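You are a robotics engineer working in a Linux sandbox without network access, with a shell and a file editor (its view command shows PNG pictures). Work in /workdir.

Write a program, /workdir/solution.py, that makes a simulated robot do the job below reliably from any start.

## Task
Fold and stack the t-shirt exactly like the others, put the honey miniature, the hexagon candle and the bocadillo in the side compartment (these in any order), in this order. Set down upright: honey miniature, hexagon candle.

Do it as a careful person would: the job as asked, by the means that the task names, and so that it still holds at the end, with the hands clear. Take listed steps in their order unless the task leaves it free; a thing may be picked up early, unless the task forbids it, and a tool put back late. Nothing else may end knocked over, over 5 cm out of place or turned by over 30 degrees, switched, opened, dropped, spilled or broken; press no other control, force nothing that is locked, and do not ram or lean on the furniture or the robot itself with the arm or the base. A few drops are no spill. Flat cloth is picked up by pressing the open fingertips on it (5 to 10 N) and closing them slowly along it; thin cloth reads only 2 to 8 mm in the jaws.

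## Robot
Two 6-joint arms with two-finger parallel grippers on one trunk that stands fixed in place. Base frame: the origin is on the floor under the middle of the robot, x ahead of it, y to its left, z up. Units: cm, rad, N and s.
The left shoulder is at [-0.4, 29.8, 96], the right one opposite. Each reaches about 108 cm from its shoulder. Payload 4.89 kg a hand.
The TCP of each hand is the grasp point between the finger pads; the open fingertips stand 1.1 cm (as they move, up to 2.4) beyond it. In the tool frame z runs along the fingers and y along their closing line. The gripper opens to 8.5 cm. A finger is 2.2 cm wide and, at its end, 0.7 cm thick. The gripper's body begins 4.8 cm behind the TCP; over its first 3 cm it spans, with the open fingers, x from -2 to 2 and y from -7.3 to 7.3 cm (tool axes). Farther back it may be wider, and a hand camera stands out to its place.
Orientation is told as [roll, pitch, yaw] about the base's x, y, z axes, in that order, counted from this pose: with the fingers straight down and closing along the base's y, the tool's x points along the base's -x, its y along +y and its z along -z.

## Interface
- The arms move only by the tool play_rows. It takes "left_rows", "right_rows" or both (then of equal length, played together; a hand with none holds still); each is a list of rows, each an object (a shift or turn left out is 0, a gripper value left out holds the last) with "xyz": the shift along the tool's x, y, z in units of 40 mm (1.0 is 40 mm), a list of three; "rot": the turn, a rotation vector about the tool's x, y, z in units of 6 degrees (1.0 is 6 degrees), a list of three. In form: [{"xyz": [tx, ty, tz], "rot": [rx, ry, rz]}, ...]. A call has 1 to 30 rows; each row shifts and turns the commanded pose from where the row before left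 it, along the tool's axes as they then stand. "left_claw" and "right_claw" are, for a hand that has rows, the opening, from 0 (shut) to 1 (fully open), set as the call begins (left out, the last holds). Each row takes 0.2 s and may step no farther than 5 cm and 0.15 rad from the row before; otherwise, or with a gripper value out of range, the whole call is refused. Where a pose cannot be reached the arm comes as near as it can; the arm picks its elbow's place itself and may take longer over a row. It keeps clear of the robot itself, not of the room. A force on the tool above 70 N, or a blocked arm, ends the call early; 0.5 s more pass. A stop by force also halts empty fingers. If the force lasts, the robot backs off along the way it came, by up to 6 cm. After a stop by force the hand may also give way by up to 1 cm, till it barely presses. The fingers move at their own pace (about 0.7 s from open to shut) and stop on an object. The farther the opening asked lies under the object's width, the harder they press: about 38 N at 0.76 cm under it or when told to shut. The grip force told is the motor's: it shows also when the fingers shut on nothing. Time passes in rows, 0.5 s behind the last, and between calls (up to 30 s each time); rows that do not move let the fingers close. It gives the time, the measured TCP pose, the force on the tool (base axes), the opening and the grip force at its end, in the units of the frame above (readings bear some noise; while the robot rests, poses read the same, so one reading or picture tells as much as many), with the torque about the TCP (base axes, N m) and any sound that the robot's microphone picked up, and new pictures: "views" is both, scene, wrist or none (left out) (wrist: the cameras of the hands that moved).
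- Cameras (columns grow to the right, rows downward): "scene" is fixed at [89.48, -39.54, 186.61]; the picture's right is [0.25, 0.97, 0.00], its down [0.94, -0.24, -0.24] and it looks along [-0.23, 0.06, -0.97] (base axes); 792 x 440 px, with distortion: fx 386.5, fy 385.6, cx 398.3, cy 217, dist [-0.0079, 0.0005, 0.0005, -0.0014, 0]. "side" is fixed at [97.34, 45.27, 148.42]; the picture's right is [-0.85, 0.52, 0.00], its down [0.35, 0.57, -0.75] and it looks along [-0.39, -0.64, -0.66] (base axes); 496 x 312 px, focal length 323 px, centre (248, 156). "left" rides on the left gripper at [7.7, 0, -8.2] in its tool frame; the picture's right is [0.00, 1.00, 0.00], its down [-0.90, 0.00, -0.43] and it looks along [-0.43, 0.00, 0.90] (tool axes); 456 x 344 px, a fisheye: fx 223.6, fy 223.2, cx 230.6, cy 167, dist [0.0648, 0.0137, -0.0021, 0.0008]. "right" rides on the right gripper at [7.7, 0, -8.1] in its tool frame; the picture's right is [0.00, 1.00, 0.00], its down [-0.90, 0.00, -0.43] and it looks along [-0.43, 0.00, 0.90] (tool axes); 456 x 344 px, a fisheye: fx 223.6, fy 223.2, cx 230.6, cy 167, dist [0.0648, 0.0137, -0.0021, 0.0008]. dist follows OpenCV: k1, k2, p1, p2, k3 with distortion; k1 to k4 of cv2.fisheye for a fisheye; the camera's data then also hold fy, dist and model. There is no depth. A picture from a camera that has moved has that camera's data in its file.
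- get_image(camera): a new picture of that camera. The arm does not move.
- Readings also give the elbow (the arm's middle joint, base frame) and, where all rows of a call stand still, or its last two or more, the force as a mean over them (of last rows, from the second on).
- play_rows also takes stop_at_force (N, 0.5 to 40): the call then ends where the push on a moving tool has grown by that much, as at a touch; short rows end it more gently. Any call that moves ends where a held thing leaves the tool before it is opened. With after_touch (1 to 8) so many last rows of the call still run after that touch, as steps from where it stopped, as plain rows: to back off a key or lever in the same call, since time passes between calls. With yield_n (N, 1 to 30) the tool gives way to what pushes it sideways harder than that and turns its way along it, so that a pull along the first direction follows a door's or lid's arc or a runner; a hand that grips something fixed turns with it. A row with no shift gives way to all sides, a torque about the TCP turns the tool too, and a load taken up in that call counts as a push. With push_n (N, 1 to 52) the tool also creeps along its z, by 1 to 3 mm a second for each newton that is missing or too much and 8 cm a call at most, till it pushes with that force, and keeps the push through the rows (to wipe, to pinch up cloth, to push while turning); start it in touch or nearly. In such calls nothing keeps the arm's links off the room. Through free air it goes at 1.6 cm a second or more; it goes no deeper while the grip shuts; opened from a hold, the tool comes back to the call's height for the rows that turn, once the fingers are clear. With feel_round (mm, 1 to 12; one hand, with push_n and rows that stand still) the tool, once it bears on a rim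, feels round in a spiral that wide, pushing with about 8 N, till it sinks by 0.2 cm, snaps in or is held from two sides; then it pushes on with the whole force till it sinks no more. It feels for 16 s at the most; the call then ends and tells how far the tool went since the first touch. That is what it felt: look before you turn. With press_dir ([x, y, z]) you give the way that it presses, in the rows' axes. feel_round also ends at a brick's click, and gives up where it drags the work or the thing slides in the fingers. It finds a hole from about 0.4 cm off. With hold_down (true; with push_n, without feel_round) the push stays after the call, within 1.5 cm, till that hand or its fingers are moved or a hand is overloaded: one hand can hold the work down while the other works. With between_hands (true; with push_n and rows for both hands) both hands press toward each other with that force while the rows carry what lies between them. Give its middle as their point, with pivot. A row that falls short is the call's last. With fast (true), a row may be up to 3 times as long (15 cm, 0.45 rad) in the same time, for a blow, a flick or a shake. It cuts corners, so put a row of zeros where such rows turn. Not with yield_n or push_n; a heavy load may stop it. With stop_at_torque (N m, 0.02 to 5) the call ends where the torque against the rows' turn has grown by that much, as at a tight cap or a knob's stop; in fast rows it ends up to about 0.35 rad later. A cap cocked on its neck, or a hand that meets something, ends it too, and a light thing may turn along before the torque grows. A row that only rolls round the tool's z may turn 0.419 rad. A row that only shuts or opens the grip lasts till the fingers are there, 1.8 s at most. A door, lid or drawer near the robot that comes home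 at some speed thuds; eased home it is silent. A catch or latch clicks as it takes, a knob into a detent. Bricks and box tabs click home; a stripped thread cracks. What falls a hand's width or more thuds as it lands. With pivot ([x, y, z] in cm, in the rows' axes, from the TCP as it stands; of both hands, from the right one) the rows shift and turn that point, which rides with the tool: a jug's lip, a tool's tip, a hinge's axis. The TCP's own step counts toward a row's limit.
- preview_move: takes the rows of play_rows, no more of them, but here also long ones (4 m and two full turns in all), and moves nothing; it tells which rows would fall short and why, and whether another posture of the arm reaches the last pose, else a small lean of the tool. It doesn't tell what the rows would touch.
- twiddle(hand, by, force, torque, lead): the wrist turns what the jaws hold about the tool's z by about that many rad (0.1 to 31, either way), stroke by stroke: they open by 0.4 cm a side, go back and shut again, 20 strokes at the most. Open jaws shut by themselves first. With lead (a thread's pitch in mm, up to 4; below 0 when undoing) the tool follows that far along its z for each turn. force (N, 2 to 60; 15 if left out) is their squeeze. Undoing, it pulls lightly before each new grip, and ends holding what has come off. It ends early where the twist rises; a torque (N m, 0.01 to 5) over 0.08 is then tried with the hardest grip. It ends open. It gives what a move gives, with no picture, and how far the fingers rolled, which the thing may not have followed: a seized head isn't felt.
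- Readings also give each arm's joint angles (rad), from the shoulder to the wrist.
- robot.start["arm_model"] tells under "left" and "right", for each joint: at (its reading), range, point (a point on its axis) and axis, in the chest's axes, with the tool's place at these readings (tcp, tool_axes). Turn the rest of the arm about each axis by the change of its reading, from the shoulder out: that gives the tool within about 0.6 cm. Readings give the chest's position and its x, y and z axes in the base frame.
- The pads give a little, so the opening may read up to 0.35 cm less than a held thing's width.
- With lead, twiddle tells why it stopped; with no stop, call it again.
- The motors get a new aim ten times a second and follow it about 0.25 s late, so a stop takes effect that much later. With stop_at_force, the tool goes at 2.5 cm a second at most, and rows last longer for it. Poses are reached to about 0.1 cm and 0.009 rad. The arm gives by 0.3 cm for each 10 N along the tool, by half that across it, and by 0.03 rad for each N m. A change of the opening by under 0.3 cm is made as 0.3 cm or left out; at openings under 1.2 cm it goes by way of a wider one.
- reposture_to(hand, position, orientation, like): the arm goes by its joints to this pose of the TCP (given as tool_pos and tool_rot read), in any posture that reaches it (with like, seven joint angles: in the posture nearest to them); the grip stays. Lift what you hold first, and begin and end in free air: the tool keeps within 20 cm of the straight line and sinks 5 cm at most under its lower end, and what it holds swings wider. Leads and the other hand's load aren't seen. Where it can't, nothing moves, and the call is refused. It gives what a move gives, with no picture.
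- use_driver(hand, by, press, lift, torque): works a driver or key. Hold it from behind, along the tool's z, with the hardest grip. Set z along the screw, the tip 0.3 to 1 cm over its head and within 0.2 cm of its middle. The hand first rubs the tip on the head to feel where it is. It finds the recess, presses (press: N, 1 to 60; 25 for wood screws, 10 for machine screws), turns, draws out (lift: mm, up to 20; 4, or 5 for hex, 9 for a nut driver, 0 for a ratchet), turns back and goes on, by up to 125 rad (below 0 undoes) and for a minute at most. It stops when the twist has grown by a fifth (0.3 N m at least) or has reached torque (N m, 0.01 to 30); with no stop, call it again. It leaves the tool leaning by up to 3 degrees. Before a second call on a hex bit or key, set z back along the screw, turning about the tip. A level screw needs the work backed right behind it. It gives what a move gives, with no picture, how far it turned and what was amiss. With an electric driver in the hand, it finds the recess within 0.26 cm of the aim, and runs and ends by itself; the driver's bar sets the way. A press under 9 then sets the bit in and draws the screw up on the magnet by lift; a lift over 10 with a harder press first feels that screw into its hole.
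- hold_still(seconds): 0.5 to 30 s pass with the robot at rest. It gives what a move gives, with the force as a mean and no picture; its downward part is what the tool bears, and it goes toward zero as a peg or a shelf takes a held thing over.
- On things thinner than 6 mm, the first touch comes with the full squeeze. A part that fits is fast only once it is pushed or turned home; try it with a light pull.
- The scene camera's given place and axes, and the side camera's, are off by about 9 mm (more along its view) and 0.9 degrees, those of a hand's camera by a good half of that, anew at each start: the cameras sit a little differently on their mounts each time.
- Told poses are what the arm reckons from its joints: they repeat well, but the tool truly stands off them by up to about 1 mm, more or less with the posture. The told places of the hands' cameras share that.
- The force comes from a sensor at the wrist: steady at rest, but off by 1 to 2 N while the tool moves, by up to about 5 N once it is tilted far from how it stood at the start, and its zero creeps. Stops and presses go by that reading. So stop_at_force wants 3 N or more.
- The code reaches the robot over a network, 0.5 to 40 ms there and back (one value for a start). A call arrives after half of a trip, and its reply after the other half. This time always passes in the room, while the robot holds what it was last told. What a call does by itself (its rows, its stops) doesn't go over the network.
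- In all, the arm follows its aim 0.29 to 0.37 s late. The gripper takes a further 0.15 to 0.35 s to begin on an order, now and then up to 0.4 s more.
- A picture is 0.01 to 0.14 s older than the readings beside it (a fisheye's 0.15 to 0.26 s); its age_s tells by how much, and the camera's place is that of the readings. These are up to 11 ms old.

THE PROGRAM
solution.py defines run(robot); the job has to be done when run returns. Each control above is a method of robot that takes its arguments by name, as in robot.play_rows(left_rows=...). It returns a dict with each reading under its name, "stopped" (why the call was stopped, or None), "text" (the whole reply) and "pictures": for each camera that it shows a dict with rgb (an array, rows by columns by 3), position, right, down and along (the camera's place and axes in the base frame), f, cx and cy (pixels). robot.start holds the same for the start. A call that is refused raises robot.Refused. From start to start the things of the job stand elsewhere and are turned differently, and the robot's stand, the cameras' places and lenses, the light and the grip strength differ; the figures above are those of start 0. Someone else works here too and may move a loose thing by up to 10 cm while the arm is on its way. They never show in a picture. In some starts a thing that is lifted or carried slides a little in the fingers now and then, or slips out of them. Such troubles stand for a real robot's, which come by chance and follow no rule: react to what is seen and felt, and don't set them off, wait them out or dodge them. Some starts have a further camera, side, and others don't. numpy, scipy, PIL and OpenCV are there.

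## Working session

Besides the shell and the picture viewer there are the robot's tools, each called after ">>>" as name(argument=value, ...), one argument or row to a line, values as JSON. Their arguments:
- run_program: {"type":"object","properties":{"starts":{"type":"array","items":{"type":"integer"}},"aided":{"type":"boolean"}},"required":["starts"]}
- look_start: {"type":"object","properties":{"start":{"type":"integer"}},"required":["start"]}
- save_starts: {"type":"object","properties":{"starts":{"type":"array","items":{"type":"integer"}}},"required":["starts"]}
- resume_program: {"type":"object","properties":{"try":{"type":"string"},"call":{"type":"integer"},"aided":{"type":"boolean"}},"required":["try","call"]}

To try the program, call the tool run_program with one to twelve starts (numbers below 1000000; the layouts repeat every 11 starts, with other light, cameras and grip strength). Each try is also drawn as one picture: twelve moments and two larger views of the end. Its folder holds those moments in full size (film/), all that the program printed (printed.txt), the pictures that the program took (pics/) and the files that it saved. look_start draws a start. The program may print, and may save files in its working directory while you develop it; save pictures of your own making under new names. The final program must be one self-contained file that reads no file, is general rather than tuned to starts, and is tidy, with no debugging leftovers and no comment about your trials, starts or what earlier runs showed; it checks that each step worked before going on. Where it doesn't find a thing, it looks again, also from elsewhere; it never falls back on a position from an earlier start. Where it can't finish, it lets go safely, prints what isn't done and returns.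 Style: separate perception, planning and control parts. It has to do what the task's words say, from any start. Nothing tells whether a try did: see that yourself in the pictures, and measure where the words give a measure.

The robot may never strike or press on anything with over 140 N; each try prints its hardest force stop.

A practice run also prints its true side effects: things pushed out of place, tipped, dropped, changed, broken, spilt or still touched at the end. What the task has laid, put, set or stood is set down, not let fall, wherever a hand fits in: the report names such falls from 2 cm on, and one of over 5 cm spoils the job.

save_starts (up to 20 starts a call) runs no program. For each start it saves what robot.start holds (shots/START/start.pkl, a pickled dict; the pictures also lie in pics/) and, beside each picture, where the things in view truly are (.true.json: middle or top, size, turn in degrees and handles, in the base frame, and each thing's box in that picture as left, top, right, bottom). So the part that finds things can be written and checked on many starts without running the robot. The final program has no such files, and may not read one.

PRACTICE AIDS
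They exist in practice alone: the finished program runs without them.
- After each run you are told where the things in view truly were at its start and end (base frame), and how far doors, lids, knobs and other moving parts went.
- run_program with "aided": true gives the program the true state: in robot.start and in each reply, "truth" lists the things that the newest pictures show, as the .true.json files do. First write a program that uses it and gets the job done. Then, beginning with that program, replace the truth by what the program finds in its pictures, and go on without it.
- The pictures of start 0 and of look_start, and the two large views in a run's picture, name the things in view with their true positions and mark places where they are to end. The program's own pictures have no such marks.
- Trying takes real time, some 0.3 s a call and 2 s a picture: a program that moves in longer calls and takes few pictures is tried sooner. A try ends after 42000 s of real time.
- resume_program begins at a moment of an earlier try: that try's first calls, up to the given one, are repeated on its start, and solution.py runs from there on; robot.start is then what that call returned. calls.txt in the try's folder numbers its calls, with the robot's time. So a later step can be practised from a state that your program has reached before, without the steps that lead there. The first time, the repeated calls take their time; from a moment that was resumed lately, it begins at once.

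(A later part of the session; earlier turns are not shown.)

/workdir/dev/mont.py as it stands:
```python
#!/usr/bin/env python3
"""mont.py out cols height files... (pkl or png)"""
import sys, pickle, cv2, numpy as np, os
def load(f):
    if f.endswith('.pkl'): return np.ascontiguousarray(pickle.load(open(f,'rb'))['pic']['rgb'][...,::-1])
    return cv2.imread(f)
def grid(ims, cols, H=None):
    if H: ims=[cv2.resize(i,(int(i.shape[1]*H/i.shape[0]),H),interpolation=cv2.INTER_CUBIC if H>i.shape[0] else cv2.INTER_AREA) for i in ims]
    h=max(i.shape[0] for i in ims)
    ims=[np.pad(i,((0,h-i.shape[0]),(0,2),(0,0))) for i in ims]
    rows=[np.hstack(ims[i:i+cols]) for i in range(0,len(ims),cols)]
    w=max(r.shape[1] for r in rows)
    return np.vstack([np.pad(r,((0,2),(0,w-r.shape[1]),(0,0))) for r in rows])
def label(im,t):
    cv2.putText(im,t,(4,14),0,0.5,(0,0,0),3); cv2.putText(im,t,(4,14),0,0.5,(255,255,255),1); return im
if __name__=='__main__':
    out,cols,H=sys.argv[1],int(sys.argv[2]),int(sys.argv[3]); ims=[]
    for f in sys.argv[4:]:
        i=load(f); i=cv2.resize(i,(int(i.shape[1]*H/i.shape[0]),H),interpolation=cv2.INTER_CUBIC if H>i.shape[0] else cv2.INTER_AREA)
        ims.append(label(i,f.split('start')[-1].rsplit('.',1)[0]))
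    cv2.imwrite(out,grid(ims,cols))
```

```bash
cd /workdir/dev; cat src/85_shirt.py; cat harness.py tweak.py dryall.sh
```

```text
class ShirtFolder:
    """From a heap to a folded shirt on the pile. After a setback it begins again from what it then holds or sees.

    The shirt lies down face up if the right hand has its right sleeve and the left hand its left hem corner.
    """

    ROUNDS = 8
    MIDDLE_X = -6.7         # pile frame: where the middle of the doubled shirt is laid,
    HEM_Y = 8.2             # and its hem
    SIDE_LINE = 10.0        # from the shirt's middle to the line along which it is lifted again
    LINE_Y = {"right": 4.0, "left": -8.3}

    def __init__(self, arms, scene, mover):
        self.arms, self.scene, self.mover = arms, scene, mover
        self.sites = LaySites(scene.table, scene.gift_places, LAY_DRIFT)
        self.next_grip = None       # where to take the shirt up again, if that is known
        self.keeper = "right"       # the hand that keeps hold, should both hold it after a setback
        self.true_ends = set()      # the hands that hold an end of the diagonal
        self.untouched = True
        self.on_pile = False

    def fold(self):
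        """True once the shirt lies neatly on the pile."""
        scene = self.scene
        for _ in range(self.ROUNDS):
            try:
                place = working_place(scene.hamper, scene.table, scene.gift_places, self.sites)
                holder = self.take_up()
                if holder != self.mover.HAND:
                    self.mover.bring(place, 2.5)
                self.take_diagonal(holder)
                shirt = self.check_lay(self.lay_out())
                self.lay_double(*self.take_shoulders(shirt))
                self.fold_sides()
                self.check_fold()
                return True
            except Setback as setback:
                print("Setback with the shirt:", setback)
        return False

    def take_up(self):
        """Let the shirt hang from one hand, and tell which."""
        arms = self.arms
        holders = [hand for hand in (self.keeper, OTHER[self.keeper]) if arms.holds_cloth(hand)] or [self._pinch_loose_shirt()]
        holder, free = holders[0], OTHER[holders[0]]
        self.next_grip, self.on_pile = None, False
        self.true_ends &= {holder}
        if free in holders and arms.span() > 36:
            self._change_hands(holder)
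            return holder
        top = hang_pose(holder, 49.5 if self.untouched and self.true_ends else 45)
        self.untouched = False
        if arms.width(free) < 2:
            arms.let_go([free], 4, 8, 4)
        arms.travel({free: side_view(free, top, 0, 40) + UP * 6})
        start, reach = arms.aim[holder], radius(holder, arms.aim[holder])
        above = np.r_[start[:2] - max(0, reach - 88) * heading(radial(holder, start)), 133, start[3:]]
        lift = [start + UP * 12, above] if start[2] < 120 else []
        arms.carry(*({holder: p} for p in lift + [top - UP * 8, top]), pace=SWAYLESS)
        return holder

    def _grips(self):
        """Places at which to try and take up the loose shirt, the best first."""
        if self.next_grip is not None:
            yield self.next_grip
        for choose in [sleeve_grip] * 2 * self.untouched + [protruding_grip, middle_grip]:
            yield choose(self.scene.find_shirt())

    def _pinch_loose_shirt(self):
        """Pinch the shirt wherever it lies, and tell with which hand."""
        arms = self.arms
        for grip in self._grips():
            hand, p = loose_pinch(grip, self.scene.hamper)
            if p is None:
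                continue
            try:
                if not grip.on_sleeve:
                    arms.travel({hand: p + UP * 18})
                    arms.move(hand, p + UP * 10, jaws=4)
                    arms.touch_down(hand, 10, 4)
                    p = arms.aim[hand]
                arms.pinch({hand: p}, 4, 3, {hand: grip.inward * (0.7 if grip.on_sleeve else 1.5)})
            except Setback as setback:
                print("Setback with the shirt:", setback)
                continue
            self.true_ends = {hand} if grip.on_sleeve else set()
            return hand
        self.next_grip = None
        raise Setback("it could not be taken up")

    def take_diagonal(self, holder):
        """The lowest point of a shirt that hangs from a sleeve is the far hem corner, and the other way round."""
        length = self._catch_lowest(OTHER[holder])
        if holder not in self.true_ends or length < 43:
            self._change_hands(OTHER[holder])
            self._catch_lowest(holder)
        self.true_ends = set(HANDS)

    def _catch_lowest(self, hand):
        """Take the lowest point of the hanging shirt; gives how far it hung down."""
        arms, holder = self.arms, OTHER[hand]
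        bite, turns = 1.4, [0.55, 0.15, -0.25, -0.65]
        for _ in range(5):
            top, cameras = arms.aim[holder], []
            for turn in turns:
                arms.move(hand, side_view(hand, top, turn, 20), pace=BRISK, jaws=OPEN, rest=2)
                cameras.append(self.scene.camera(hand))
            turns.reverse()
            cloth = hanging_cloth(cameras, top)
            if cloth is None:
                continue
            tip = lowest_point(cloth, top)
            if tip[2] > CATCH_Z + 4.5:
                arms.carry({holder: top - UP * (tip[2] - CATCH_Z)}, pace=LOWERING)
                continue
            p = catch_pose(hand, cloth, tip, bite)
            back = -shift(heading(p[3]))
            arms.move(hand, p + 9 * back - 4.5 * UP, p - 4 * UP, p, pace=Pace(5, 0.3, 2))
            arms.set_jaws([hand], 0)
            if arms.width(hand) >= FIRM_CLOTH:
                self.keeper = hand
                return top[2] - tip[2]
            arms.set_jaws([hand], OPEN)
            arms.move(hand, p - 4 * UP, p + 14 * back - 4 * UP)
            bite += 0.5
        self.put_down()
        raise Setback("the lowest corner was not caught")

    def _change_hands(self, keeper):
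        """Of two hands that hold the shirt, one rises with it while the other sinks and lets go."""
        arms, top, across = self.arms, hang_pose(keeper, 45), np.array([0.0, 1.0])
        span, steep = min(arms.span(), 45), SIDE[keeper] * 0.9
        slope = np.arcsin((arms.aim["left"][2] - arms.aim["right"][2]) / arms.span())
        middle = top[:3] - SIDE[keeper] * span / 2 * np.r_[across * np.cos(steep), np.sin(steep)]
        ways = swing(arms.aim, middle, across, span, np.linspace(slope, steep, 5)[1:], [1.2] * 4)
        ways[-1][keeper] = top
        arms.carry(*ways, pace=SWAYLESS)
        arms.let_go([OTHER[keeper]], OPEN, 15, 0)
        arms.move(OTHER[keeper], side_view(OTHER[keeper], top, 0.55, 28), rest=6)

    def lay_out(self):
        """Stretch the diagonal and drag the shirt flat, collar first; gives the frame of the site."""
        arms, scene = self.arms, self.scene
        site, _ = self.sites.beside(scene.hamper)
        ends = {hand: site(DIAGONAL[hand]) for hand in HANDS}
        track = Frame((ends["left"] + ends["right"]) / 2, site.angle - HANG_SKEW)
        high = np.sign(arms.aim["left"][2] - arms.aim["right"][2])
        arms.carry(*swing(arms.aim, np.r_[track((0, LAY_RUN)), 111], track.x, 45, (0.87 * high, 0.35 * high, 0.087),
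                          (1.04, 0.97, 0.9)), pace=SWAYLESS)
        arms.stretch(9, 1.5, 1.3)
        if arms.span() < 47:
            raise Setback("the hands do not hold the ends of its diagonal")
        half = arms.span() / 2 - 0.4

        def way(run, height, lean):
            poses = {}
            for hand in HANDS:
                lowest = 6.5 if outside(scene.hamper(HAMPER_BOX), ends[hand]) < 7 else 3
                place = track((SIDE[hand] * half, run + track.local(ends[hand])[1] * (height < 8)))
                poses[hand] = cloth_hold(hand, np.r_[place, TABLE_Z + max(height + SIDE[hand] * 2.15, lowest)], lean)
            return poses

        arms.carry(way(LAY_RUN, 27, 0.75), way(LAY_RUN - 7, 19, 0.7), way(4, 8.1, 0.6), way(0, 3, 0.55), pace=LOWERING)
        arms.let_go(["right"], 4, 5, 6)
        return site

    def check_lay(self, site):
        """The shirt's frame, if it lies face up with its shoulders fit for a pinch. If only they are amiss, the hem stays held."""
        arms, scene = self.arms, self.scene
        for back, side in ((16, 0), (6, -8)):
            camera = scene.look("right", site((0, 36)), 112, 0, back, side)
            scene.follow_hamper(camera)
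            shirt, misfit, face_up = fit_collar(camera, site.moved(*LAY_DRIFT), scene.pile)
            if misfit < GOOD_COLLAR and face_up:
                break
        if face_up and misfit >= GOOD_COLLAR:
            raise Setback("its shoulders do not lie flat")
        if face_up and shoulder_pinches(shirt, scene.hamper) is None:
            self.sites = LaySites(scene.table, scene.gift_places, (*site.local(shirt.origin), wrap(shirt.angle - site.angle)))
            raise Setback("its shoulders cannot be pinched where they lie")
        corner, self.true_ends = arms.aim["left"][:2], set()
        arms.let_go(["left"], 4, 5, 6)
        if misfit < GOOD_COLLAR:
            x = -SHOULDER_X if face_up else SHOULDER_X
            self.next_grip = Grip(shirt((x, top_edge(x) - 1.5)), -shirt.y, False)
        else:
            inward = unit(site(DIAGONAL["right"]) - corner)
            self.next_grip = Grip(corner + 4 * inward, inward, False)
        if not face_up:
            raise Setback("it does not lie face up")
        return shirt

    def take_shoulders(self, shirt):
        """Pinch both shoulders and lift; gives where each hand holds the shirt, and its yaw against the shirt's."""
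        arms, pinches = self.arms, shoulder_pinches(shirt, self.scene.hamper)
        arms.pinch({hand: p for hand, (_, p) in pinches.items()}, SHOULDER_JAWS, 4,
                   dict.fromkeys(HANDS, -0.3 * shirt.y), dict.fromkeys(HANDS, 0.19))
        self.next_grip, self.keeper = None, "right"
        arms.carry(*({hand: arms.aim[hand] + shift(-10 * shirt.y, z) for hand in HANDS} for z in (24, 42)), pace=SWAYLESS)
        return ({hand: np.array([SIDE[hand] * x, top_edge(x) - 0.55 * SHOULDER_BITE]) for hand, (x, _) in pinches.items()},
                {hand: wrap(p[3] - azimuth(-SIDE[hand] * shirt.x)) for hand, (_, p) in pinches.items()})

    def lay_double(self, holds, twists):
        """Lay the lower half on the pile, hem first, and bring the shoulders back over it, so the chest is on top."""
        arms, pile, top = self.arms, self.scene.pile, self.scene.pile_z
        middle, length = (holds["left"] + holds["right"]) / 2
        half = holds["left"][0] - middle

        def way(y, z, lean=0.0):
            poses = {}
            for hand in HANDS:
                longer, inward = holds[hand][1] - length, -SIDE[hand] * pile.x
                place = pile((self.MIDDLE_X + middle + SIDE[hand] * half, y + longer * (z < 6)))
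                poses[hand] = np.r_[place, top + z + longer * (z >= 6),
                                    natural_yaw(hand, place, azimuth(inward) + 0.7 * twists[hand]),
                                    inward * (0.25 + max(0, z - 15) / 100) - pile.y * lean]
            return poses

        arms.carry(way(self.HEM_Y - 2.5, length + 8), way(self.HEM_Y + 5, length + 4.5), pace=SWAYLESS)
        arms.stretch(3, 1.0, 0.9)
        half = arms.span() / 2 - 0.2
        crease = (self.HEM_Y - 30.3) / 2
        upright, end = length - (self.HEM_Y - crease) - 0.8, 11.3 - (NECK_Y - length)
        arms.carry(way(self.HEM_Y + 5, length + 0.5), way(self.HEM_Y - 17, length - 9.2), way(crease - 1.2, upright), pace=LOWERING)
        arms.go(way(crease + 0.5 * upright, 0.68 * upright, 0.45), way(end - 2, 4, 0.9), way(end, 1.6, 0.9), pace=LAYING)
        arms.let_go(HANDS, 2.5, 3.4, 10)
        self.next_grip = Grip(pile((self.MIDDLE_X - 5, 10.5)), -pile.y, False)

    def fold_sides(self):
        """Lift the doubled shirt along one side line, then lay it from the far sleeve on, so both sides fold under."""
        arms, scene, width = self.arms, self.scene, 5.5
        for back, side in ((16, 0), (6, 8)):
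            camera = scene.look("right", scene.pile((self.MIDDLE_X, 0)), 112, 0, back, side)
            scene.follow_hamper(camera)
            logo = logo_point(camera, scene.pile((self.MIDDLE_X, 0)), scene.pile_z + 0.6)
            if logo is not None:
                break
        else:
            raise Setback("the chest print does not show on the doubled shirt")
        pile, top = scene.pile, scene.pile_z
        middle = pile.local(logo) - LOGO_AT
        if abs(middle[0] - self.MIDDLE_X) > 2.5 or abs(middle[1] - 0.3) > 1.5:
            raise Setback("its halves do not lie on one another")
        pinches = {hand: pinch_pose(hand, pile(middle + (self.SIDE_LINE, self.LINE_Y[hand])), top + 0.2,
                                    pile.angle + np.pi * (hand == "right"), width, 0.4, 0.3) for hand in HANDS}
        if any(p is None for p in pinches.values()):
            raise Setback("the side line is out of reach")
        arms.pinch(pinches, width, 7, {hand: 0.7 * SIDE[hand] * pile.y for hand in HANDS}, {"right": 0.38, "left": 0.26}, 0.5)
        self.next_grip, self.keeper = None, "left"
        ys = {hand: pile.local(arms.aim[hand])[1] - middle[1] + 0.7 for hand in HANDS}

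        def way(x, z, lean=0.0):
            askew = min(z / 20, 1) * 0.8        # the sleeve's weight swings the hanging cloth toward the hem
            return {hand: np.r_[pile((x, ys[hand] + askew)), top + z, p[3], p[4:] * (1 - lean / 2) - pile.x * lean]
                    for hand, p in pinches.items()}

        hanging, across = 35.65 - width / 2, 21.25 - width / 2
        arms.carry(way(middle[0] + self.SIDE_LINE - 3, 12), way(6, hanging + 1.5), way(9, hanging + 1.5), pace=Pace(4.5, 0.14, 4))
        slack = arms.span()
        arms.stretch(2.4, 0.8, 1.0)
        ys = {hand: y - SIDE[hand] * (arms.span() - slack - 0.3) / 2 for hand, y in ys.items()}
        end = self.SIDE_LINE - 0.97 * width / 2 - 0.3
        arms.carry(way(9, hanging - 1), way(-PILE_HALF[0] - 3, across, 0.2), pace=LOWERING)
        arms.go(way(0.48 * across - PILE_HALF[0], 0.7 * across, 0.6), way(end - 2, 4.6, 1.0), way(end, 2.0, 1.0), pace=LAYING)
        arms.let_go(HANDS, 2.2, 4.5, 10)
        self.next_grip, self.on_pile = Grip(pile((-5, 11.2)), -pile.y, False), True
        self._pat()

    def _pat(self):
        """Press the creases down at the four corners."""
        pile = self.scene.pile
        for x in (7.3, -7.0):
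            pats = {hand: pinch_pose(hand, pile((x, y)), self.scene.pile_z + 0.7, pile.angle + np.pi * (hand == "right"), 0, 0.4, 0.3)
                    for hand, y in (("right", 6.0), ("left", -8.5))}
            pats = {hand: p for hand, p in pats.items() if p is not None}
            if pats:
                above = {hand: p + UP * 7 for hand, p in pats.items()}
                self.arms.go(above, pace=BRISK, jaws=3)
                self.arms.attempt(pats, pace=LOWERING)
                self.arms.go(above)

    def check_fold(self):
        scene = self.scene
        for back, side in ((14, 0), (4, 6), (4, -6), (14, 10)):
            overhang, offset = judge_fold(scene.look("right", scene.pile.origin, 112, 0, back, side), scene.pile, scene.pile_z)
            if overhang < 2.0 and offset < 2.3:
                return
        raise Setback("the fold is not neat")

    def put_down(self):
        """Lower whatever cloth the hands still hold onto the free part of the table."""
        arms = self.arms
        holders = [hand for hand in HANDS if arms.holds_cloth(hand)]
        if holders:
            holder, site = holders[-1], self.sites.beside(self.scene.hamper)[0]
            if len(holders) > 1:
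                arms.let_go(holders[:1], 4, 8, 4)
                self.scene.park(holders[0])
            place = site((-4 * SIDE[OTHER[holder]], 30))
            arms.attempt({holder: arms.aim[holder] + UP * max(0, 130 - arms.aim[holder][2])},
                         *({holder: pose(place, z, radial(holder, place), 0.6)} for z in (130, TABLE_Z + 6)), pace=SWAYLESS)
            arms.let_go([holder], 4, 0, 15)


"""dev only: runs main.run with logging and picture capture"""
import sys, time, pickle, inspect, traceback, numpy as np, importlib, os
np.set_printoptions(precision=2, suppress=True, linewidth=220)
def short(v):
    if type(v).__name__ == 'Frame': return f'F({v.origin[0]:.1f},{v.origin[1]:.1f},{np.degrees(v.angle)%360:.1f})'
    if type(v).__name__ == 'GiftKind': return v.name[:5]
    if isinstance(v, np.ndarray): return str(v) if v.size < 13 else f'arr{v.shape}'
    if isinstance(v, (float, np.floating)): return f'{v:.3g}'
    if isinstance(v, dict): return '{' + ' '.join(f'{k[0]}:{short(x)}' for k, x in v.items()) + '}'
    if isinstance(v, (list, tuple)): return '(' + ' '.join(short(x) for x in v[:8]) + ')'
    return str(v) if v is None or isinstance(v, (int, str, bool, np.bool_)) else type(v).__name__
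class Proxy:
    def __init__(s, robot, M):
        s.r = robot; s.M = M; s.Refused = robot.Refused; s.start = {k: v for k, v in robot.start.items() if k != 'truth'}; s.last = robot.start
        s.f = open('log.txt', 'a'); s.t0 = time.time(); s.calls = 0; s.n = 0; s.scene = None; s.save = True
    def say(s, *a): print(f"#{s.calls} [{s.last['clock']:.0f}s r{time.time()-s.t0:.0f}]", *a, file=s.f, flush=True)
    def state(s): return ' '.join(f"{h[0].upper()}{np.array(s.last[h+'_tool_pos'])} F{np.round(s.last[h+'_force'],1)} w{s.last[h+'_width']}" for h in ('left', 'right'))
    def where(s):
        names = [f.f_code.co_name for f, _ in traceback.walk_stack(None) if f.f_code.co_filename.endswith('main.py')]
        return next((n for n in names if n not in ('camera', 'look', '<listcomp>', '_play', 'attempt', 'go', 'move', 'carry', 'set_jaws', 'travel')), '').strip('_')
    def play_rows(s, **k):
        try: s.last = r = s.r.play_rows(**k); s.calls += 1
        except s.Refused as e: s.say('  !! REFUSED', s.where(), str(e)[:150]); raise
        bad = [l for l in r['text'].split('\n') if 'out of reach' in l or 'short' in l or 'would meet' in l]
        if bad: s.say('  !!', s.where(), bad[0][:220])
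        if r['stopped']: s.say('  !!' if 'stop_at_force' not in k else '  touch', s.where(), r['stopped'][:110], s.state())
        w = s.where()
        if w in ('press', 'stretch', 'grasp') or any(k.get(h+'_claw') == 0 for h in ('left', 'right')): s.say('    ', w, s.state(), *([f"g{r['left_grip_force']}/{r['right_grip_force']}"] if w == 'grasp' else []))
        return {k: v for k, v in r.items() if k != 'truth'}
    def hold_still(s, **k):
        s.last = r = s.r.hold_still(**k); s.calls += 1; s.say('   hold', s.state()); return {k: v for k, v in r.items() if k != 'truth'}
    def get_image(s, camera, tag=None):
        r = s.r.get_image(camera=camera); s.calls += 1; sc = s.scene
        if s.save:
            d = {'pic': r['pictures'][camera], 'truth': r.get('truth'), 'error': sc and sc.errors.get(camera), 'state': {k: v for k, v in s.last.items() if k not in ('pictures', 'text', 'truth')}}
            if sc and sc.pile_in_hamper: d['pile'] = (sc.pile.origin, sc.pile.angle); d['pile_z'] = sc.pile_z; d['table'] = sc.table
            pickle.dump(d, open(f'{s.n:03d}{tag or s.where()}_{camera}.pkl', 'wb')); s.n += 1
        return {k: v for k, v in r.items() if k != 'truth'}
    def extra(s, tag):
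        for c in ('scene', 'side'):
            if c in s.start['pictures']: s.get_image(c, tag)
def instrument(M, p, snaps=()):
    def wrap_fn(owner, name, show_args=False):
        f = getattr(owner, name)
        def g(*a, **k):
            if owner is not M: p.say('>', name)
            if name == 'survey': p.scene = a[0]
            t = time.process_time()
            try: r = f(*a, **k)
            except M.Setback as e: p.say('< SETBACK', name, e, p.state()); raise
            if owner is M: p.say('  ', name, short(r), f'cpu{time.process_time()-t:.1f}')
            else: p.say('<', name, short(r), p.state())
            if name in snaps: p.extra('after_' + name.strip('_'))
            return r
        setattr(owner, name, g)
    for n in 'spot_pile calibrate fit_pile fit_hamper spot_gifts spot_loose_cloth sleeve_grip protruding_grip loose_pinch lowest_point catch_pose fit_collar shoulder_pinches judge_fold fit_gift working_place standing_pose'.split(): wrap_fn(M, n)
    for c, names in ((M.Scene, 'survey find_shirt'), (M.HamperMover, '_slide'), (M.ShirtFolder, 'take_up _catch_lowest _change_hands lay_out check_lay take_shoulders lay_double fold_sides _pat check_fold put_down'), (M.GiftPacker, '_carry _stand_up')):
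        for n in names.split(): wrap_fn(c, n)
    st = M.Arms.stretch
    def stretch(self, *a):
        st(self, *a); p.say('   span', round(self.span(), 1))
        if 'stretch' in snaps: p.extra('stretch_' + inspect.stack()[1].function)
    M.Arms.stretch = stretch
def run(robot, start):
    import main as M, tweak
    p = Proxy(robot, M); tweak.apply(M, start, p); instrument(M, p, tweak.SNAPS)
    try: M.run(p)
    except Exception: p.say(traceback.format_exc()); print('CRASH')
    p.extra('end'); p.say('end')
import inspect, numpy as np
SNAPS = ('stretch',)
def limit(M, p, latest):
    f = M.ShirtFolder.take_up
    def take_up(self):
        if p.last['clock'] > latest: raise M.Setback('dev limit')
        return f(self)
    M.ShirtFolder.take_up = take_up
def after_stretch(M, caller, action):
    st = M.Arms.stretch
    def stretch(self, *a):
        st(self, *a)
        if any(f.function == caller for f in inspect.stack()[:4]): action(self)
    M.Arms.stretch = stretch
def once(f):
    done = []
    def g(*a):
        if not done: done.append(1); f(*a)
    return g
def gift_only(M, p, hover=True):
    def fold(self):
        if hover:
            hand, q = M.loose_pinch(M.sleeve_grip(self.scene.find_shirt()), self.scene.hamper)
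            self.arms.go({hand: q + M.UP * 14}, {hand: q + M.UP * 9}, pace=M.BRISK, jaws=4); p.get_image(hand, 'hover')
        self.mover.bring(M.working_place(self.scene.hamper, self.scene.table, self.scene.gift_places, self.sites), 2.5)
        self.on_pile = True; return True
    M.ShirtFolder.fold = fold
def topple(M, packer, hand, gift, slot, neighbours, share, turn):
    """take a gift and let it go at a slant somewhere on its way"""
    arms, scene, width = packer.arms, packer.scene, gift.kind.width
    over_foot = max(0.4, gift.kind.height - 3.4) - M.finger_retreat(width)
    yaw = M.gift_yaw(hand, gift, neighbours, M.radial(hand, gift.place))
    grip = M.pose(gift.place, M.BOARD_Z + over_foot + 1, yaw)
    arms.move(hand, grip + M.UP * 11, grip + M.UP * 6, pace=M.BRISK, jaws=width + 2.5)
    arms.move(hand, grip); arms.grasp(hand, width)
    via, _ = M.low_route(gift.place, slot, neighbours, scene.pile)
    at = gift.place + (via - gift.place) * 2 * share if share < .5 else via + (slot - via) * (2 * share - 1)
    y2 = M.natural_yaw(hand, at, scene.hamper.angle, np.pi) if share > .9 else M.radial(hand, at) + turn
    z = M.RIM_Z + 2.5 + over_foot
    arms.move(hand, M.pose(gift.place, z, yaw), M.pose(at, z, y2), M.pose(at, z, y2, -0.95), M.pose(at, z - 2.2, y2, -0.95), pace=M.CARRYING)
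    arms.set_jaws([hand], 8.5); arms.move(hand, arms.aim[hand] + M.UP * 12)
    return at, y2
def fallen_data(M, start, p):
    rng = np.random.default_rng(start)
    def fold(self): self.on_pile = True; return True
    M.ShirtFolder.fold = fold
    def pack(self):
        scene = self.scene; hand = scene.nearest_hand(scene.gift_places + list(self.slots())); scene.park(M.OTHER[hand])
        spots = [s for s in scene.gifts if s.sign > 0]; rng.shuffle(spots); others = scene.gift_places
        for k, spot in enumerate(spots):
            gift = self._inspect(hand, 1, spot.place); others = [o for o in others if o is not spot.place]
            share = (rng.choice([1.0, rng.uniform(.35, .55)]), rng.uniform(0.05, 0.3))[k]
            at, y2 = topple(M, self, hand, gift, self.slots()[1], others, share, rng.uniform(-1.5, 1.5))
            scene.look(hand, at, 106, 0, 11, 0); p.get_image(hand, 'tmp')
            t = [t for t in p.r.get_image(camera=hand)['truth'] if t['name'] == gift.kind.name]
            p.say('TOPPLED', gift.kind.name, share, at, y2, t)
            if t: at = np.array(t[0]['centre'][:2])
            others.append(at); tag = gift.kind.name[:3]
            for z, back, side in ((106, 11, 0), (106, 3, -8), (106, 3, 8), (93, 3, 0), (93, 0, 4), (93, 1, -4), (88, 2, 0)):
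                self.arms.travel({hand: M.camera_pose(hand, at, z, 0, back, side)}, rest=3); p.get_image(hand, tag + str(z))
    M.GiftPacker.pack = pack
def forced_falls(M, start, p):
    rng = np.random.default_rng(start); gift_only(M, p, False); carry = M.GiftPacker._carry; left = [1, 1]
    def _carry(self, hand, gift, slot, neighbours):
        if gift.kind.sign < 0 or not left or M.distance(gift.place, self.scene.board[np.argmin([M.distance(b, gift.place) for b in self.scene.board])]) > 2: return carry(self, hand, gift, slot, neighbours)
        left.pop(); arms, scene, width = self.arms, self.scene, gift.kind.width
        over_foot = max(0.4, gift.kind.height - 3.4) - M.finger_retreat(width)
        yaw = M.gift_yaw(hand, gift, neighbours, M.radial(hand, gift.place))
        grip = M.pose(gift.place, M.BOARD_Z + over_foot + 1, yaw)
        arms.move(hand, grip + M.UP * 11, grip + M.UP * 6, pace=M.BRISK, jaws=width + 2.5)
        arms.move(hand, grip); arms.grasp(hand, width)
        via, _ = M.low_route(gift.place, slot, neighbours, scene.pile)
        for _ in range(300):
            share = rng.uniform(0.1, 0.8); at = gift.place + (via - gift.place) * 2 * share if share < .5 else via + (slot - via) * (2 * share - 1)
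            at = at + rng.uniform(-3, 3, 2); y2 = M.radial(hand, at) + rng.uniform(-2.8, 2.8); sw = at + np.outer((-3, 0, 5, 10), M.heading(y2))
            if M.outside(scene.hamper(M.HAMPER_BOX), sw).min() > 4.5 and M.outside(scene.table, sw[:2]).max() < -5 and all(np.linalg.norm(sw - n, axis=1).min() > 7.5 for n in neighbours) and M.arm_state(hand, M.pose(at, 78, y2, -1.1))[0] > 2: break
        else: at, y2 = slot, M.natural_yaw(hand, slot, scene.hamper.angle, np.pi)
        z = M.RIM_Z + 2.5 + over_foot
        arms.move(hand, M.pose(gift.place, z, yaw), M.pose(at, z, y2), M.pose(at, z, y2, -1.05), pace=M.CARRYING)
        arms.touch_down(hand, 6); arms.let_go([hand], width + 1.5, 5, 10)
        p.say('TOPPLED', gift.kind.name, at, np.degrees(y2)); raise M.Setback('forced')
    M.GiftPacker._carry = _carry
def apply(M, start, p):
    if 2100 <= start < 2300: forced_falls(M, start, p); return
    if 2000 <= start < 2100: fallen_data(M, start, p); return
    if start >= 1000 and start < 2000: gift_only(M, p); return
for m in ${@:-up down bad flip short untidy}; do ( python dry.py $m > /tmp/dry_$m.txt 2>&1 ) & done; wait
for m in ${@:-up down bad flip short untidy}; do echo == $m; grep -v "^Done\|Setback with the shirt: it does not lie face up\|fold is not neat\|cannot be pinched" /tmp/dry_$m.txt | sed 's/layout //; s/ clock /:/; s/ calls.*//' | tr '\n' ';' | cut -c1-1200; echo; done
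```

```bash
cd /workdir/runs/024_start2114; cat printed.txt | tail -30; grep -v "fit_gift\|    " log.txt | cut -c1-220 | tail -70; ls film; ls *.png
```

```text
Setback with a gift: forced
Setback with a gift: a finger came down on something
Setback with a gift: a finger came down on something
Setback with a gift: a finger came down on something
Setback with a gift: forced
Not done: put the honey miniature in the side compartment
#0 [0s r0] > survey
#45 [59s r162] < survey True L[ 80.39  45.34 108.52] F[ 0.   0.5 -0.3] w8.53 R[ 59.77   9.25 108.32] F[-0.7  0.1  1.2] w8.53
#45 [59s r166] > _slide
#55 [86s r317] < _slide None L[69.76 34.67 90.69] F[-0.6  0.9 -0.8] w2.39 R[ 35.09 -62.04 114.46] F[-0.1  0.2 -0.1] w8.53
#57 [88s r325] > put_down
#57 [88s r325] < put_down None L[ 67.29  20.25 114.44] F[-0.7  0.7 -0.8] w8.53 R[ 35.1  -62.04 114.46] F[-0.1  0.4  0. ] w8.53
#68 [100s r351] > _carry
#73 [112s r377]   touch touch_down stopped in row 17 (left hand): the force on the tool changed by as much as was asked; the commanded pose now l L[68.5  29.48 79.54] F[ 1.4  1.  -2.6] w4.12 R[ 35.1  -62.05 114.45] F[-0.
#75 [114s r382] TOPPLED honey miniature [66.19 29.23] 7.291831180523297
#75 [114s r382] < SETBACK _carry forced L[72.59 30.12 92.36] F[-0.1  0.8 -3. ] w5.68 R[ 35.09 -62.04 114.46] F[-0.3  0.  -0.1] w8.53
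#87 [128s r409] > _stand_up
#89 [136s r431]   touch touch_down stopped in row 19 (left hand): the force on the tool changed by as much as was asked; the commanded pose now l L[69.69 29.48 78.59] F[-0.1  2.6 -2.9] w6.4 R[ 35.09 -62.04 114.46] F[0.  
#89 [136s r431] < SETBACK _stand_up a finger came down on something L[69.69 29.48 78.59] F[-0.1  2.6 -2.9] w6.4 R[ 35.09 -62.04 114.46] F[0.  0.1 0.2] w8.53
#101 [150s r480] > _stand_up
#103 [158s r496]   touch touch_down stopped in row 17 (left hand): the force on the tool changed by as much as was asked; the commanded pose now l L[69.77 29.24 79.25] F[ 0.5  0.2 -1.6] w6.4 R[ 35.08 -62.07 114.45] F[-0.
#103 [158s r496] < SETBACK _stand_up a finger came down on something L[69.77 29.24 79.25] F[ 0.5  0.2 -1.6] w6.4 R[ 35.08 -62.07 114.45] F[-0.2  0.4  0. ] w8.53
#115 [172s r548] > _stand_up
#117 [180s r562]   touch touch_down stopped in row 18 (left hand): the force on the tool changed by as much as was asked; the commanded pose now l L[69.89 29.16 78.71] F[ 0.3  0.5 -1.8] w6.4 R[ 35.07 -62.07 114.45] F[-0.
#117 [180s r562] < SETBACK _stand_up a finger came down on something L[69.89 29.16 78.71] F[ 0.3  0.5 -1.8] w6.4 R[ 35.07 -62.07 114.45] F[-0.1  0.1  0. ] w8.53
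#129 [195s r602] > _stand_up
#131 [203s r621]   touch touch_down stopped in row 23 (left hand): the force on the tool changed by as much as was asked; the commanded pose now l L[69.89 29.21 77.21] F[ 0.9  0.4 -1.2] w6.4 R[ 35.06 -62.07 114.45] F[-0.
#135 [212s r642]   touch touch_down stopped in row 8 (left hand): the force on the tool changed by as much as was asked; the commanded pose now li L[87.86 65.84 79.39] F[0.9 2.8 0. ] w4.2 R[ 35.05 -62.06 114.46] F[-0.2  
#137 [215s r647] < _stand_up [87.36 67.14] L[89.72 59.49 93.81] F[ 1.   1.9 -1.1] w5.73 R[ 35.06 -62.06 114.46] F[-0.2  0.2  0.3] w8.53
#139 [218s r656] > _carry
#144 [230s r679]   touch touch_down stopped in row 18 (left hand): the force on the tool changed by as much as was asked; the commanded pose now l L[65.07 43.02 78.83] F[-1.4 -0.1  3.1] w3.64 R[ 35.06 -62.06 114.46] F[-0
#146 [233s r685] TOPPLED hexagon candle [67.06 42.09] 154.2713359523876
#146 [233s r685] < SETBACK _carry forced L[61.17 44.92 91.38] F[-0.7  0.2  2.3] w5.17 R[ 35.05 -62.04 114.48] F[0.2 0.5 0.3] w8.53
#158 [248s r716] > _stand_up
#160 [256s r728]   touch touch_down stopped in row 24 (left hand): the force on the tool changed by as much as was asked; the commanded pose now l L[64.08 42.32 76.55] F[-0.9  0.4  1.6] w6.44 R[ 35.05 -62.02 114.47] F[-0
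#164 [267s r749]   touch touch_down stopped in row 12 (left hand): the force on the tool changed by as much as was asked; the commanded pose now l L[92.09 54.71 78.14] F[0.9 2.3 0.1] w4.2 R[ 35.05 -62.01 114.47] F[-0.1  
#166 [269s r754] < _stand_up [91.99 55.92] L[92.98 48.13 92.67] F[ 0.3  2.3 -0.7] w5.75 R[ 35.07 -62.   114.47] F[-0.2 -0.1  0.3] w8.53
#168 [273s r761] > _carry
#173 [287s r788]   touch touch_down stopped in row 8 (left hand): the force on the tool changed by as much as was asked; the commanded pose now li L[66.22 29.16 77.88] F[-0.1  0.3  0.8] w3.4 R[ 35.07 -62.01 114.46] F[-0.
#175 [290s r795] < _carry None L[66.25 29.16 89.84] F[ 0.3  0.3 -1. ] w4.91 R[ 35.07 -62.   114.47] F[-0.3  0.1 -0.2] w8.53
#179 [295s r806] > _carry
#184 [307s r834]   touch touch_down stopped in row 5 (left hand): the force on the tool changed by as much as was asked; the commanded pose now li L[74.5  30.19 79.77] F[0.2 0.1 0.6] w3.64 R[ 35.07 -62.01 114.47] F[-0.4 
#186 [310s r837] < _carry None L[74.41 30.16 91.75] F[ 0.   0.7 -0.9] w5.17 R[ 35.07 -62.   114.46] F[ 0.  -0.1  0.1] w8.53
#188 [312s r841] > _slide
#198 [332s r911] < _slide None L[93.84 75.06 90.87] F[-0.5  0.4  0.2] w2.39 R[ 35.07 -62.04 114.44] F[-0.6  0.2  0.2] w8.53
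#203 [337s r921] end
00_0s.png
01_17s.png
02_40s.png
03_65s.png
04_86s.png
05_112s.png
06_135s.png
07_172s.png
08_203s.png
09_242s.png
10_306s.png
11_337s.png
film.png
```

View /workdir/runs/024_start2114/film.png

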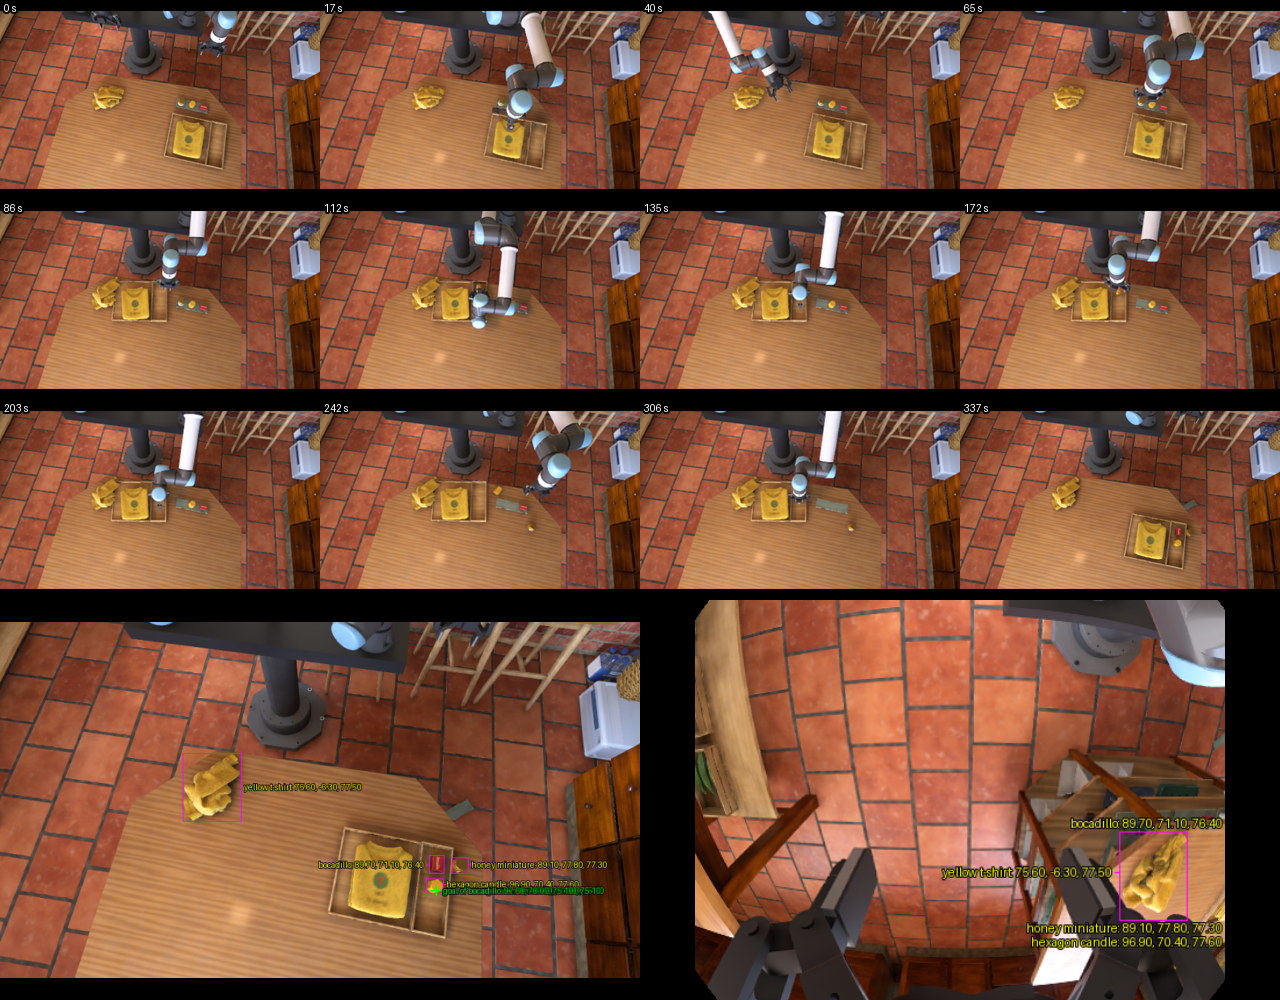

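```bash
cd /workdir/dev; cat t66.py; python t66.py 024 2114; grep -n "fit_hamper\|working_place\|standing" ../runs/024_start2114/log.txt | cut -c1-200; cat data.py
```

```text
from data import *
import sys
for s in sys.argv[2:]:
    last={}
    for f in sorted(glob.glob(f'/workdir/runs/{sys.argv[1]}_start{s}/[0-9]*.pkl')):
        d=pickle.load(open(f,'rb'))
        for t in d['truth'] or []:
            if t['name'] in ('gift hamper','gift board','hexagon candle'):
                v=np.r_[t['centre'],t['yaw']/10,t['tilt']/5]
                if t['name'] not in last or np.abs(v-last[t['name']]).max()>0.35: print(s,os.path.basename(f)[:-4],round(d['state']['clock']),t['name'],t['centre'],t['yaw'],t['tilt']); last[t['name']]=v
2114 000overlooks_scene 3 hexagon candle [74.2, 52.4, 77.8] 86.0 0
2114 004measure_pile_left 7 gift board [74.2, 52.9, 74.9] 86.0 0
2114 004measure_pile_left 7 gift hamper [96.7, 57.3, 76.3] 86.0 0
2114 023bring_left 88 gift hamper [76.2, 17.6, 76.3] 97.0 0
2114 039pack_left 163 gift hamper [76.4, 17.2, 76.3] 97.0 0
2114 050pack_left 239 hexagon candle [65.1, 41.8, 76.3] 63.0 90
2114 055inspect_left 273 hexagon candle [91.9, 55.9, 77.0] 68.0 0
2114 058inspect_left 312 hexagon candle [74.5, 30.2, 77.6] 67.0 0
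2114 059bring_left 334 hexagon candle [96.9, 70.4, 77.6] 56.0 0
2114 059bring_left 334 gift hamper [96.9, 57.2, 76.3] 87.0 0
6:#39 [51s r141]    fit_hamper (F(96.5,57.2,176.1) 0.0782) cpu0.1
10:#45 [59s r166]    working_place F(75.0,17.5,185.0) cpu2.6
14:#57 [88s r325]    fit_hamper (F(76.0,17.7,187.3) 0.0608) cpu1.4
17:#60 [92s r332]    fit_hamper (F(76.1,17.7,187.3) 0.0608) cpu0.0
18:#60 [92s r333]    fit_hamper (F(76.1,17.7,187.3) 0.0608) cpu0.7
26:#79 [119s r391]    fit_hamper (F(76.0,17.7,187.3) 0.0621) cpu0.0
27:#79 [119s r392]    fit_hamper (F(76.0,17.7,187.3) 0.0621) cpu0.7
31:#87 [128s r410]    standing_pose [86.85 68.31 80.   -1.29 -0.34  1.17] cpu0.5
34:#93 [142s r457]    fit_hamper (F(76.1,17.4,187.7) 0.0611) cpu0.0
35:#93 [142s r458]    fit_hamper (F(76.1,17.4,187.7) 0.0611) cpu0.9
39:#101 [150s r480]    standing_pose [86.93 68.18 80.   -1.29 -0.34  1.17] cpu0.5
42:#107 [163s r525]    fit_hamper (F(76.3,17.3,187.7) 0.0609) cpu0.0
43:#107 [163s r526]    fit_hamper (F(76.3,17.3,187.7) 0.0609) cpu1.0
47:#115 [172s r548]    standing_pose [86.99 68.13 80.   -1.29 -0.34  1.17] cpu0.5
50:#121 [186s r582]    fit_hamper (F(76.2,17.2,187.5) 0.0609) cpu0.0
51:#121 [186s r582]    fit_hamper (F(76.2,17.2,187.5) 0.0609) cpu0.9
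55:#129 [195s r602]    standing_pose [87.08 68.1  80.   -1.29 -0.34  1.17] cpu0.5
66:#150 [239s r696]    fit_hamper (F(76.3,17.2,187.7) 0.0611) cpu0.0
67:#150 [239s r696]    fit_hamper (F(76.3,17.2,187.7) 0.0611) cpu0.9
71:#158 [248s r716]    standing_pose [91.85 56.91 80.   -1.43 -0.17  1.21] cpu0.4
91:#200 [334s r916]    fit_hamper (F(96.7,57.3,176.7) 0.0774) cpu1.2
import glob, pickle, os, re, cv2, numpy as np
from mont import grid, label
np.set_printoptions(precision=2, suppress=True, linewidth=200)
S13=(44,45,134,47,48,49,50,51,52,53,54,145)
def load(run,s,tag):
    return [pickle.load(open(f,'rb')) for f in sorted(glob.glob(f'/workdir/runs/{run}_start{s}/[0-9]*.pkl')) if re.fullmatch(tag,re.sub(r'^\d+','',os.path.basename(f)[:-4]))]
def truth(ds,name):
    for d in ds:
        for t in d.get('truth') or []:
            if t['name']==name and not (name.startswith('folded') and t['centre'][2]<77): return t
def show(f,lo,hi): return cv2.applyColorMap(np.clip((f.T[::-1]-lo)/(hi-lo)*255,0,255).astype(np.uint8),cv2.COLORMAP_TURBO)
def rgbplan(cam,frame,box,z,cell):
    g=np.stack(np.meshgrid(np.arange(box[0],box[1],cell),np.arange(box[2],box[3],cell),indexing='ij'),-1)
    uv=cam.project(np.dstack([frame(g),np.full(g.shape[:2],z)])).astype(np.float32)
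    im=np.ascontiguousarray(cv2.remap(cam.rgb,uv[...,0],uv[...,1],cv2.INTER_CUBIC).transpose(1,0,2)[::-1,:,::-1])
    px=lambda p: np.round(np.stack([(frame.local(p)[...,0]-box[0])/cell, g.shape[1]-1-(frame.local(p)[...,1]-box[2])/cell],-1)).astype(np.int32)
    return im,px
def save(ims,cols,name='a'): cv2.imwrite(f'/workdir/v/{name}.png',grid(ims,cols))
```

```bash
cd /workdir/runs/024_start2103; ls | grep -v pkl; sed -n '/#1[3-9][0-9] /p;/#2[0-9][0-9] /p' log.txt | cut -c1-250 | head -70; cd ../../dev; python t66.py 024 2103
```

```text
calls.txt
film
film.png
log.txt
pics
printed.txt
solution.py
#131 [218s r643]   touch touch_down stopped in row 7 (left hand): the force on the tool changed by as much as was asked; the commanded pose now li L[65.91 29.45 77.84] F[ 1.2 -0.8 -0.1] w3.4 R[ 34.98 -61.99 114.5 ] F[-0.1 -0.4 -0.3] w8.53
#133 [220s r648] < _carry None L[65.89 29.44 89.88] F[ 1.2 -0.7 -0.1] w4.91 R[ 34.98 -61.98 114.5 ] F[ 0.3 -0.5 -0.5] w8.53
#135 [222s r652]    fit_gift (bocad [65.78 29.49] 0.116 0.817) cpu0.1
#137 [224s r658]    fit_gift (hexag [91.9  57.08] -0.0289 0.99) cpu0.1
#137 [224s r658] > _carry
#140 [232s r671]      grasp L[91.85 57.14 79.09] F[ 0.3 -1.2  0.9] w3.21 R[ 34.98 -61.99 114.5 ] F[ 0.5 -0.8 -0.6] w8.53 g0.0/0.1
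#141 [233s r673]      grasp L[91.85 57.14 79.1 ] F[ 0.1 -1.3  1. ] w2.8 R[ 34.98 -61.99 114.5 ] F[ 0.3 -0.5 -0.5] w8.53 g0.0/0.1
#142 [234s r676]      grasp L[91.85 57.13 79.09] F[ 0.5 -1.6  1. ] w2.39 R[ 34.98 -61.99 114.5 ] F[ 0.7 -0.3 -0.3] w8.53 g0.0/0.1
#142 [234s r676] < SETBACK _carry the jaws closed on nothing L[91.85 57.13 79.09] F[ 0.5 -1.6  1. ] w2.39 R[ 34.98 -61.99 114.5 ] F[ 0.7 -0.3 -0.3] w8.53
#146 [239s r687]    fit_hamper (F(75.6,17.8,186.3) 0.0588) cpu0.0
#146 [239s r688]    fit_hamper (F(75.6,17.8,186.3) 0.0588) cpu1.1
#152 [247s r706]    spot_gifts ((1 [91.9  51.38]) (1 [86.15 69.73])) cpu0.1
#154 [249s r711]    fit_gift (hexag [91.87 50.96] 0.0578 0.974) cpu0.1
#154 [249s r711] > _carry
#157 [257s r728]      grasp L[91.79 51.04 79.11] F[ 0.6 -0.9  0.3] w3.64 R[ 34.98 -62.01 114.48] F[ 0.1 -0.4 -0.6] w8.53 g20.9/0.0
#159 [260s r764]   touch touch_down stopped in row 3 (left hand): the force on the tool changed by as much as was asked; the commanded pose now li L[74.19 30.39 80.31] F[ 0.3 -0.4  1. ] w3.64 R[ 34.98 -62.01 114.48] F[ 0.  -0.7 -1.1] w8.53
#161 [263s r768] < _carry None L[74.17 30.4  92.27] F[ 0.7 -0.5 -0.5] w5.17 R[ 34.99 -62.   114.48] F[ 0.2 -0.3 -0.7] w8.53
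#163 [264s r773]    fit_gift (hexag [74.23 30.63] 0.101 0.925) cpu0.1
#165 [267s r777]    fit_gift (hexag [86.01 69.81] -0.462 0.941) cpu0.1
#165 [267s r777] > _carry
#168 [275s r788]      grasp L[86.   69.82 79.19] F[ 0.5 -1.5  0.5] w4.12 R[ 34.98 -61.99 114.46] F[-0.1 -0.3 -0.9] w8.53 g39.5/0.0
#170 [279s r819]   touch touch_down stopped in row 3 (left hand): the force on the tool changed by as much as was asked; the commanded pose now li L[82.49 31.26 80.22] F[0.5 0.4 0.8] w4.12 R[ 34.98 -61.98 114.46] F[ 0.2 -0.4 -0.6] w8.53
#172 [282s r826] < _carry None L[82.54 31.2  92.18] F[ 1.1 -0.6 -0.5] w5.64 R[ 35.   -61.98 114.46] F[ 0.5 -0.1 -0.5] w8.53
#174 [283s r829]    fit_gift (hexag [82.28 31.49] -0.332 0.894) cpu0.1
#174 [283s r829] > _slide
#180 [292s r845]      slide L[69.9  34.91 78.7 ] F[ 0.8 -0.8 -0.4] w0.0 R[ 35.   -62.01 114.48] F[ 0.4 -0.3 -0.5] w8.53
#182 [295s r850] < _slide None L[69.91 34.8  90.75] F[ 0.8 -1.  -0.1] w2.39 R[ 35.01 -62.   114.48] F[ 0.1 -0.1 -0.5] w8.53
#184 [297s r856]    fit_hamper (F(92.6,49.1,177.7) 0.0158) cpu1.3
#184 [297s r856] > _slide
#190 [308s r874]      slide L[89.7  66.79 78.82] F[ 0.3 -1.3 -0.1] w0.0 R[ 35.   -62.01 114.48] F[ 0.3 -0.8 -1. ] w8.53
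#192 [310s r879] < _slide None L[89.75 66.8  90.77] F[ 0.9 -0.4 -0.7] w2.39 R[ 35.01 -62.   114.48] F[ 0.3 -0.3 -1.2] w8.53
#194 [312s r886]    fit_hamper (F(86.3,66.2,176.7) 0.0166) cpu1.2
#194 [312s r886] > _slide
#200 [323s r901]      slide L[83.77 83.98 78.91] F[ 0.8 -1.3  0. ] w0.0 R[ 34.99 -62.   114.46] F[ 0.3 -0.8 -0.6] w8.53
#202 [326s r905] < _slide None L[83.81 83.92 90.89] F[ 0.9 -0.2 -0.8] w2.39 R[ 35.01 -61.97 114.47] F[ 0.2 -0.4 -0.6] w8.53
#204 [328s r911]    fit_hamper (F(86.3,66.3,176.7) 0.0172) cpu1.2
#204 [328s r911] > _slide
#210 [339s r925]      slide L[83.79 84.14 78.85] F[ 0.7 -1.  -0.1] w0.0 R[ 34.99 -61.99 114.45] F[ 0.5 -0.4 -0.4] w8.53
#212 [342s r929] < _slide None L[83.83 84.05 90.83] F[ 0.7 -0.6 -0.6] w2.39 R[ 35.01 -61.97 114.46] F[ 0.5 -0.1 -0.2] w8.53
#214 [344s r935]    fit_hamper (F(95.5,65.9,177.5) 0.0166) cpu1.2
#217 [348s r942] end
2103 000overlooks_scene 3 hexagon candle [74.2, 52.4, 77.8] 86.0 0
2103 004measure_pile_left 7 gift board [74.2, 52.9, 74.9] 86.0 0
2103 004measure_pile_left 7 gift hamper [96.7, 57.3, 76.3] 86.0 0
2103 023bring_left 85 gift hamper [76.0, 17.5, 76.3] 96.0 0
2103 035pack_left 172 hexagon candle [68.5, 48.2, 76.7] 8.0 100
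2103 040inspect_left 203 hexagon candle [92.3, 57.0, 77.0] 60.0 0
2103 043pack_left 239 hexagon candle [92.3, 50.8, 77.0] 66.0 0
2103 048inspect_left 264 hexagon candle [74.6, 30.5, 77.0] 68.0 0
2103 048inspect_left 264 gift hamper [74.8, 10.5, 76.3] 96.0 0
```

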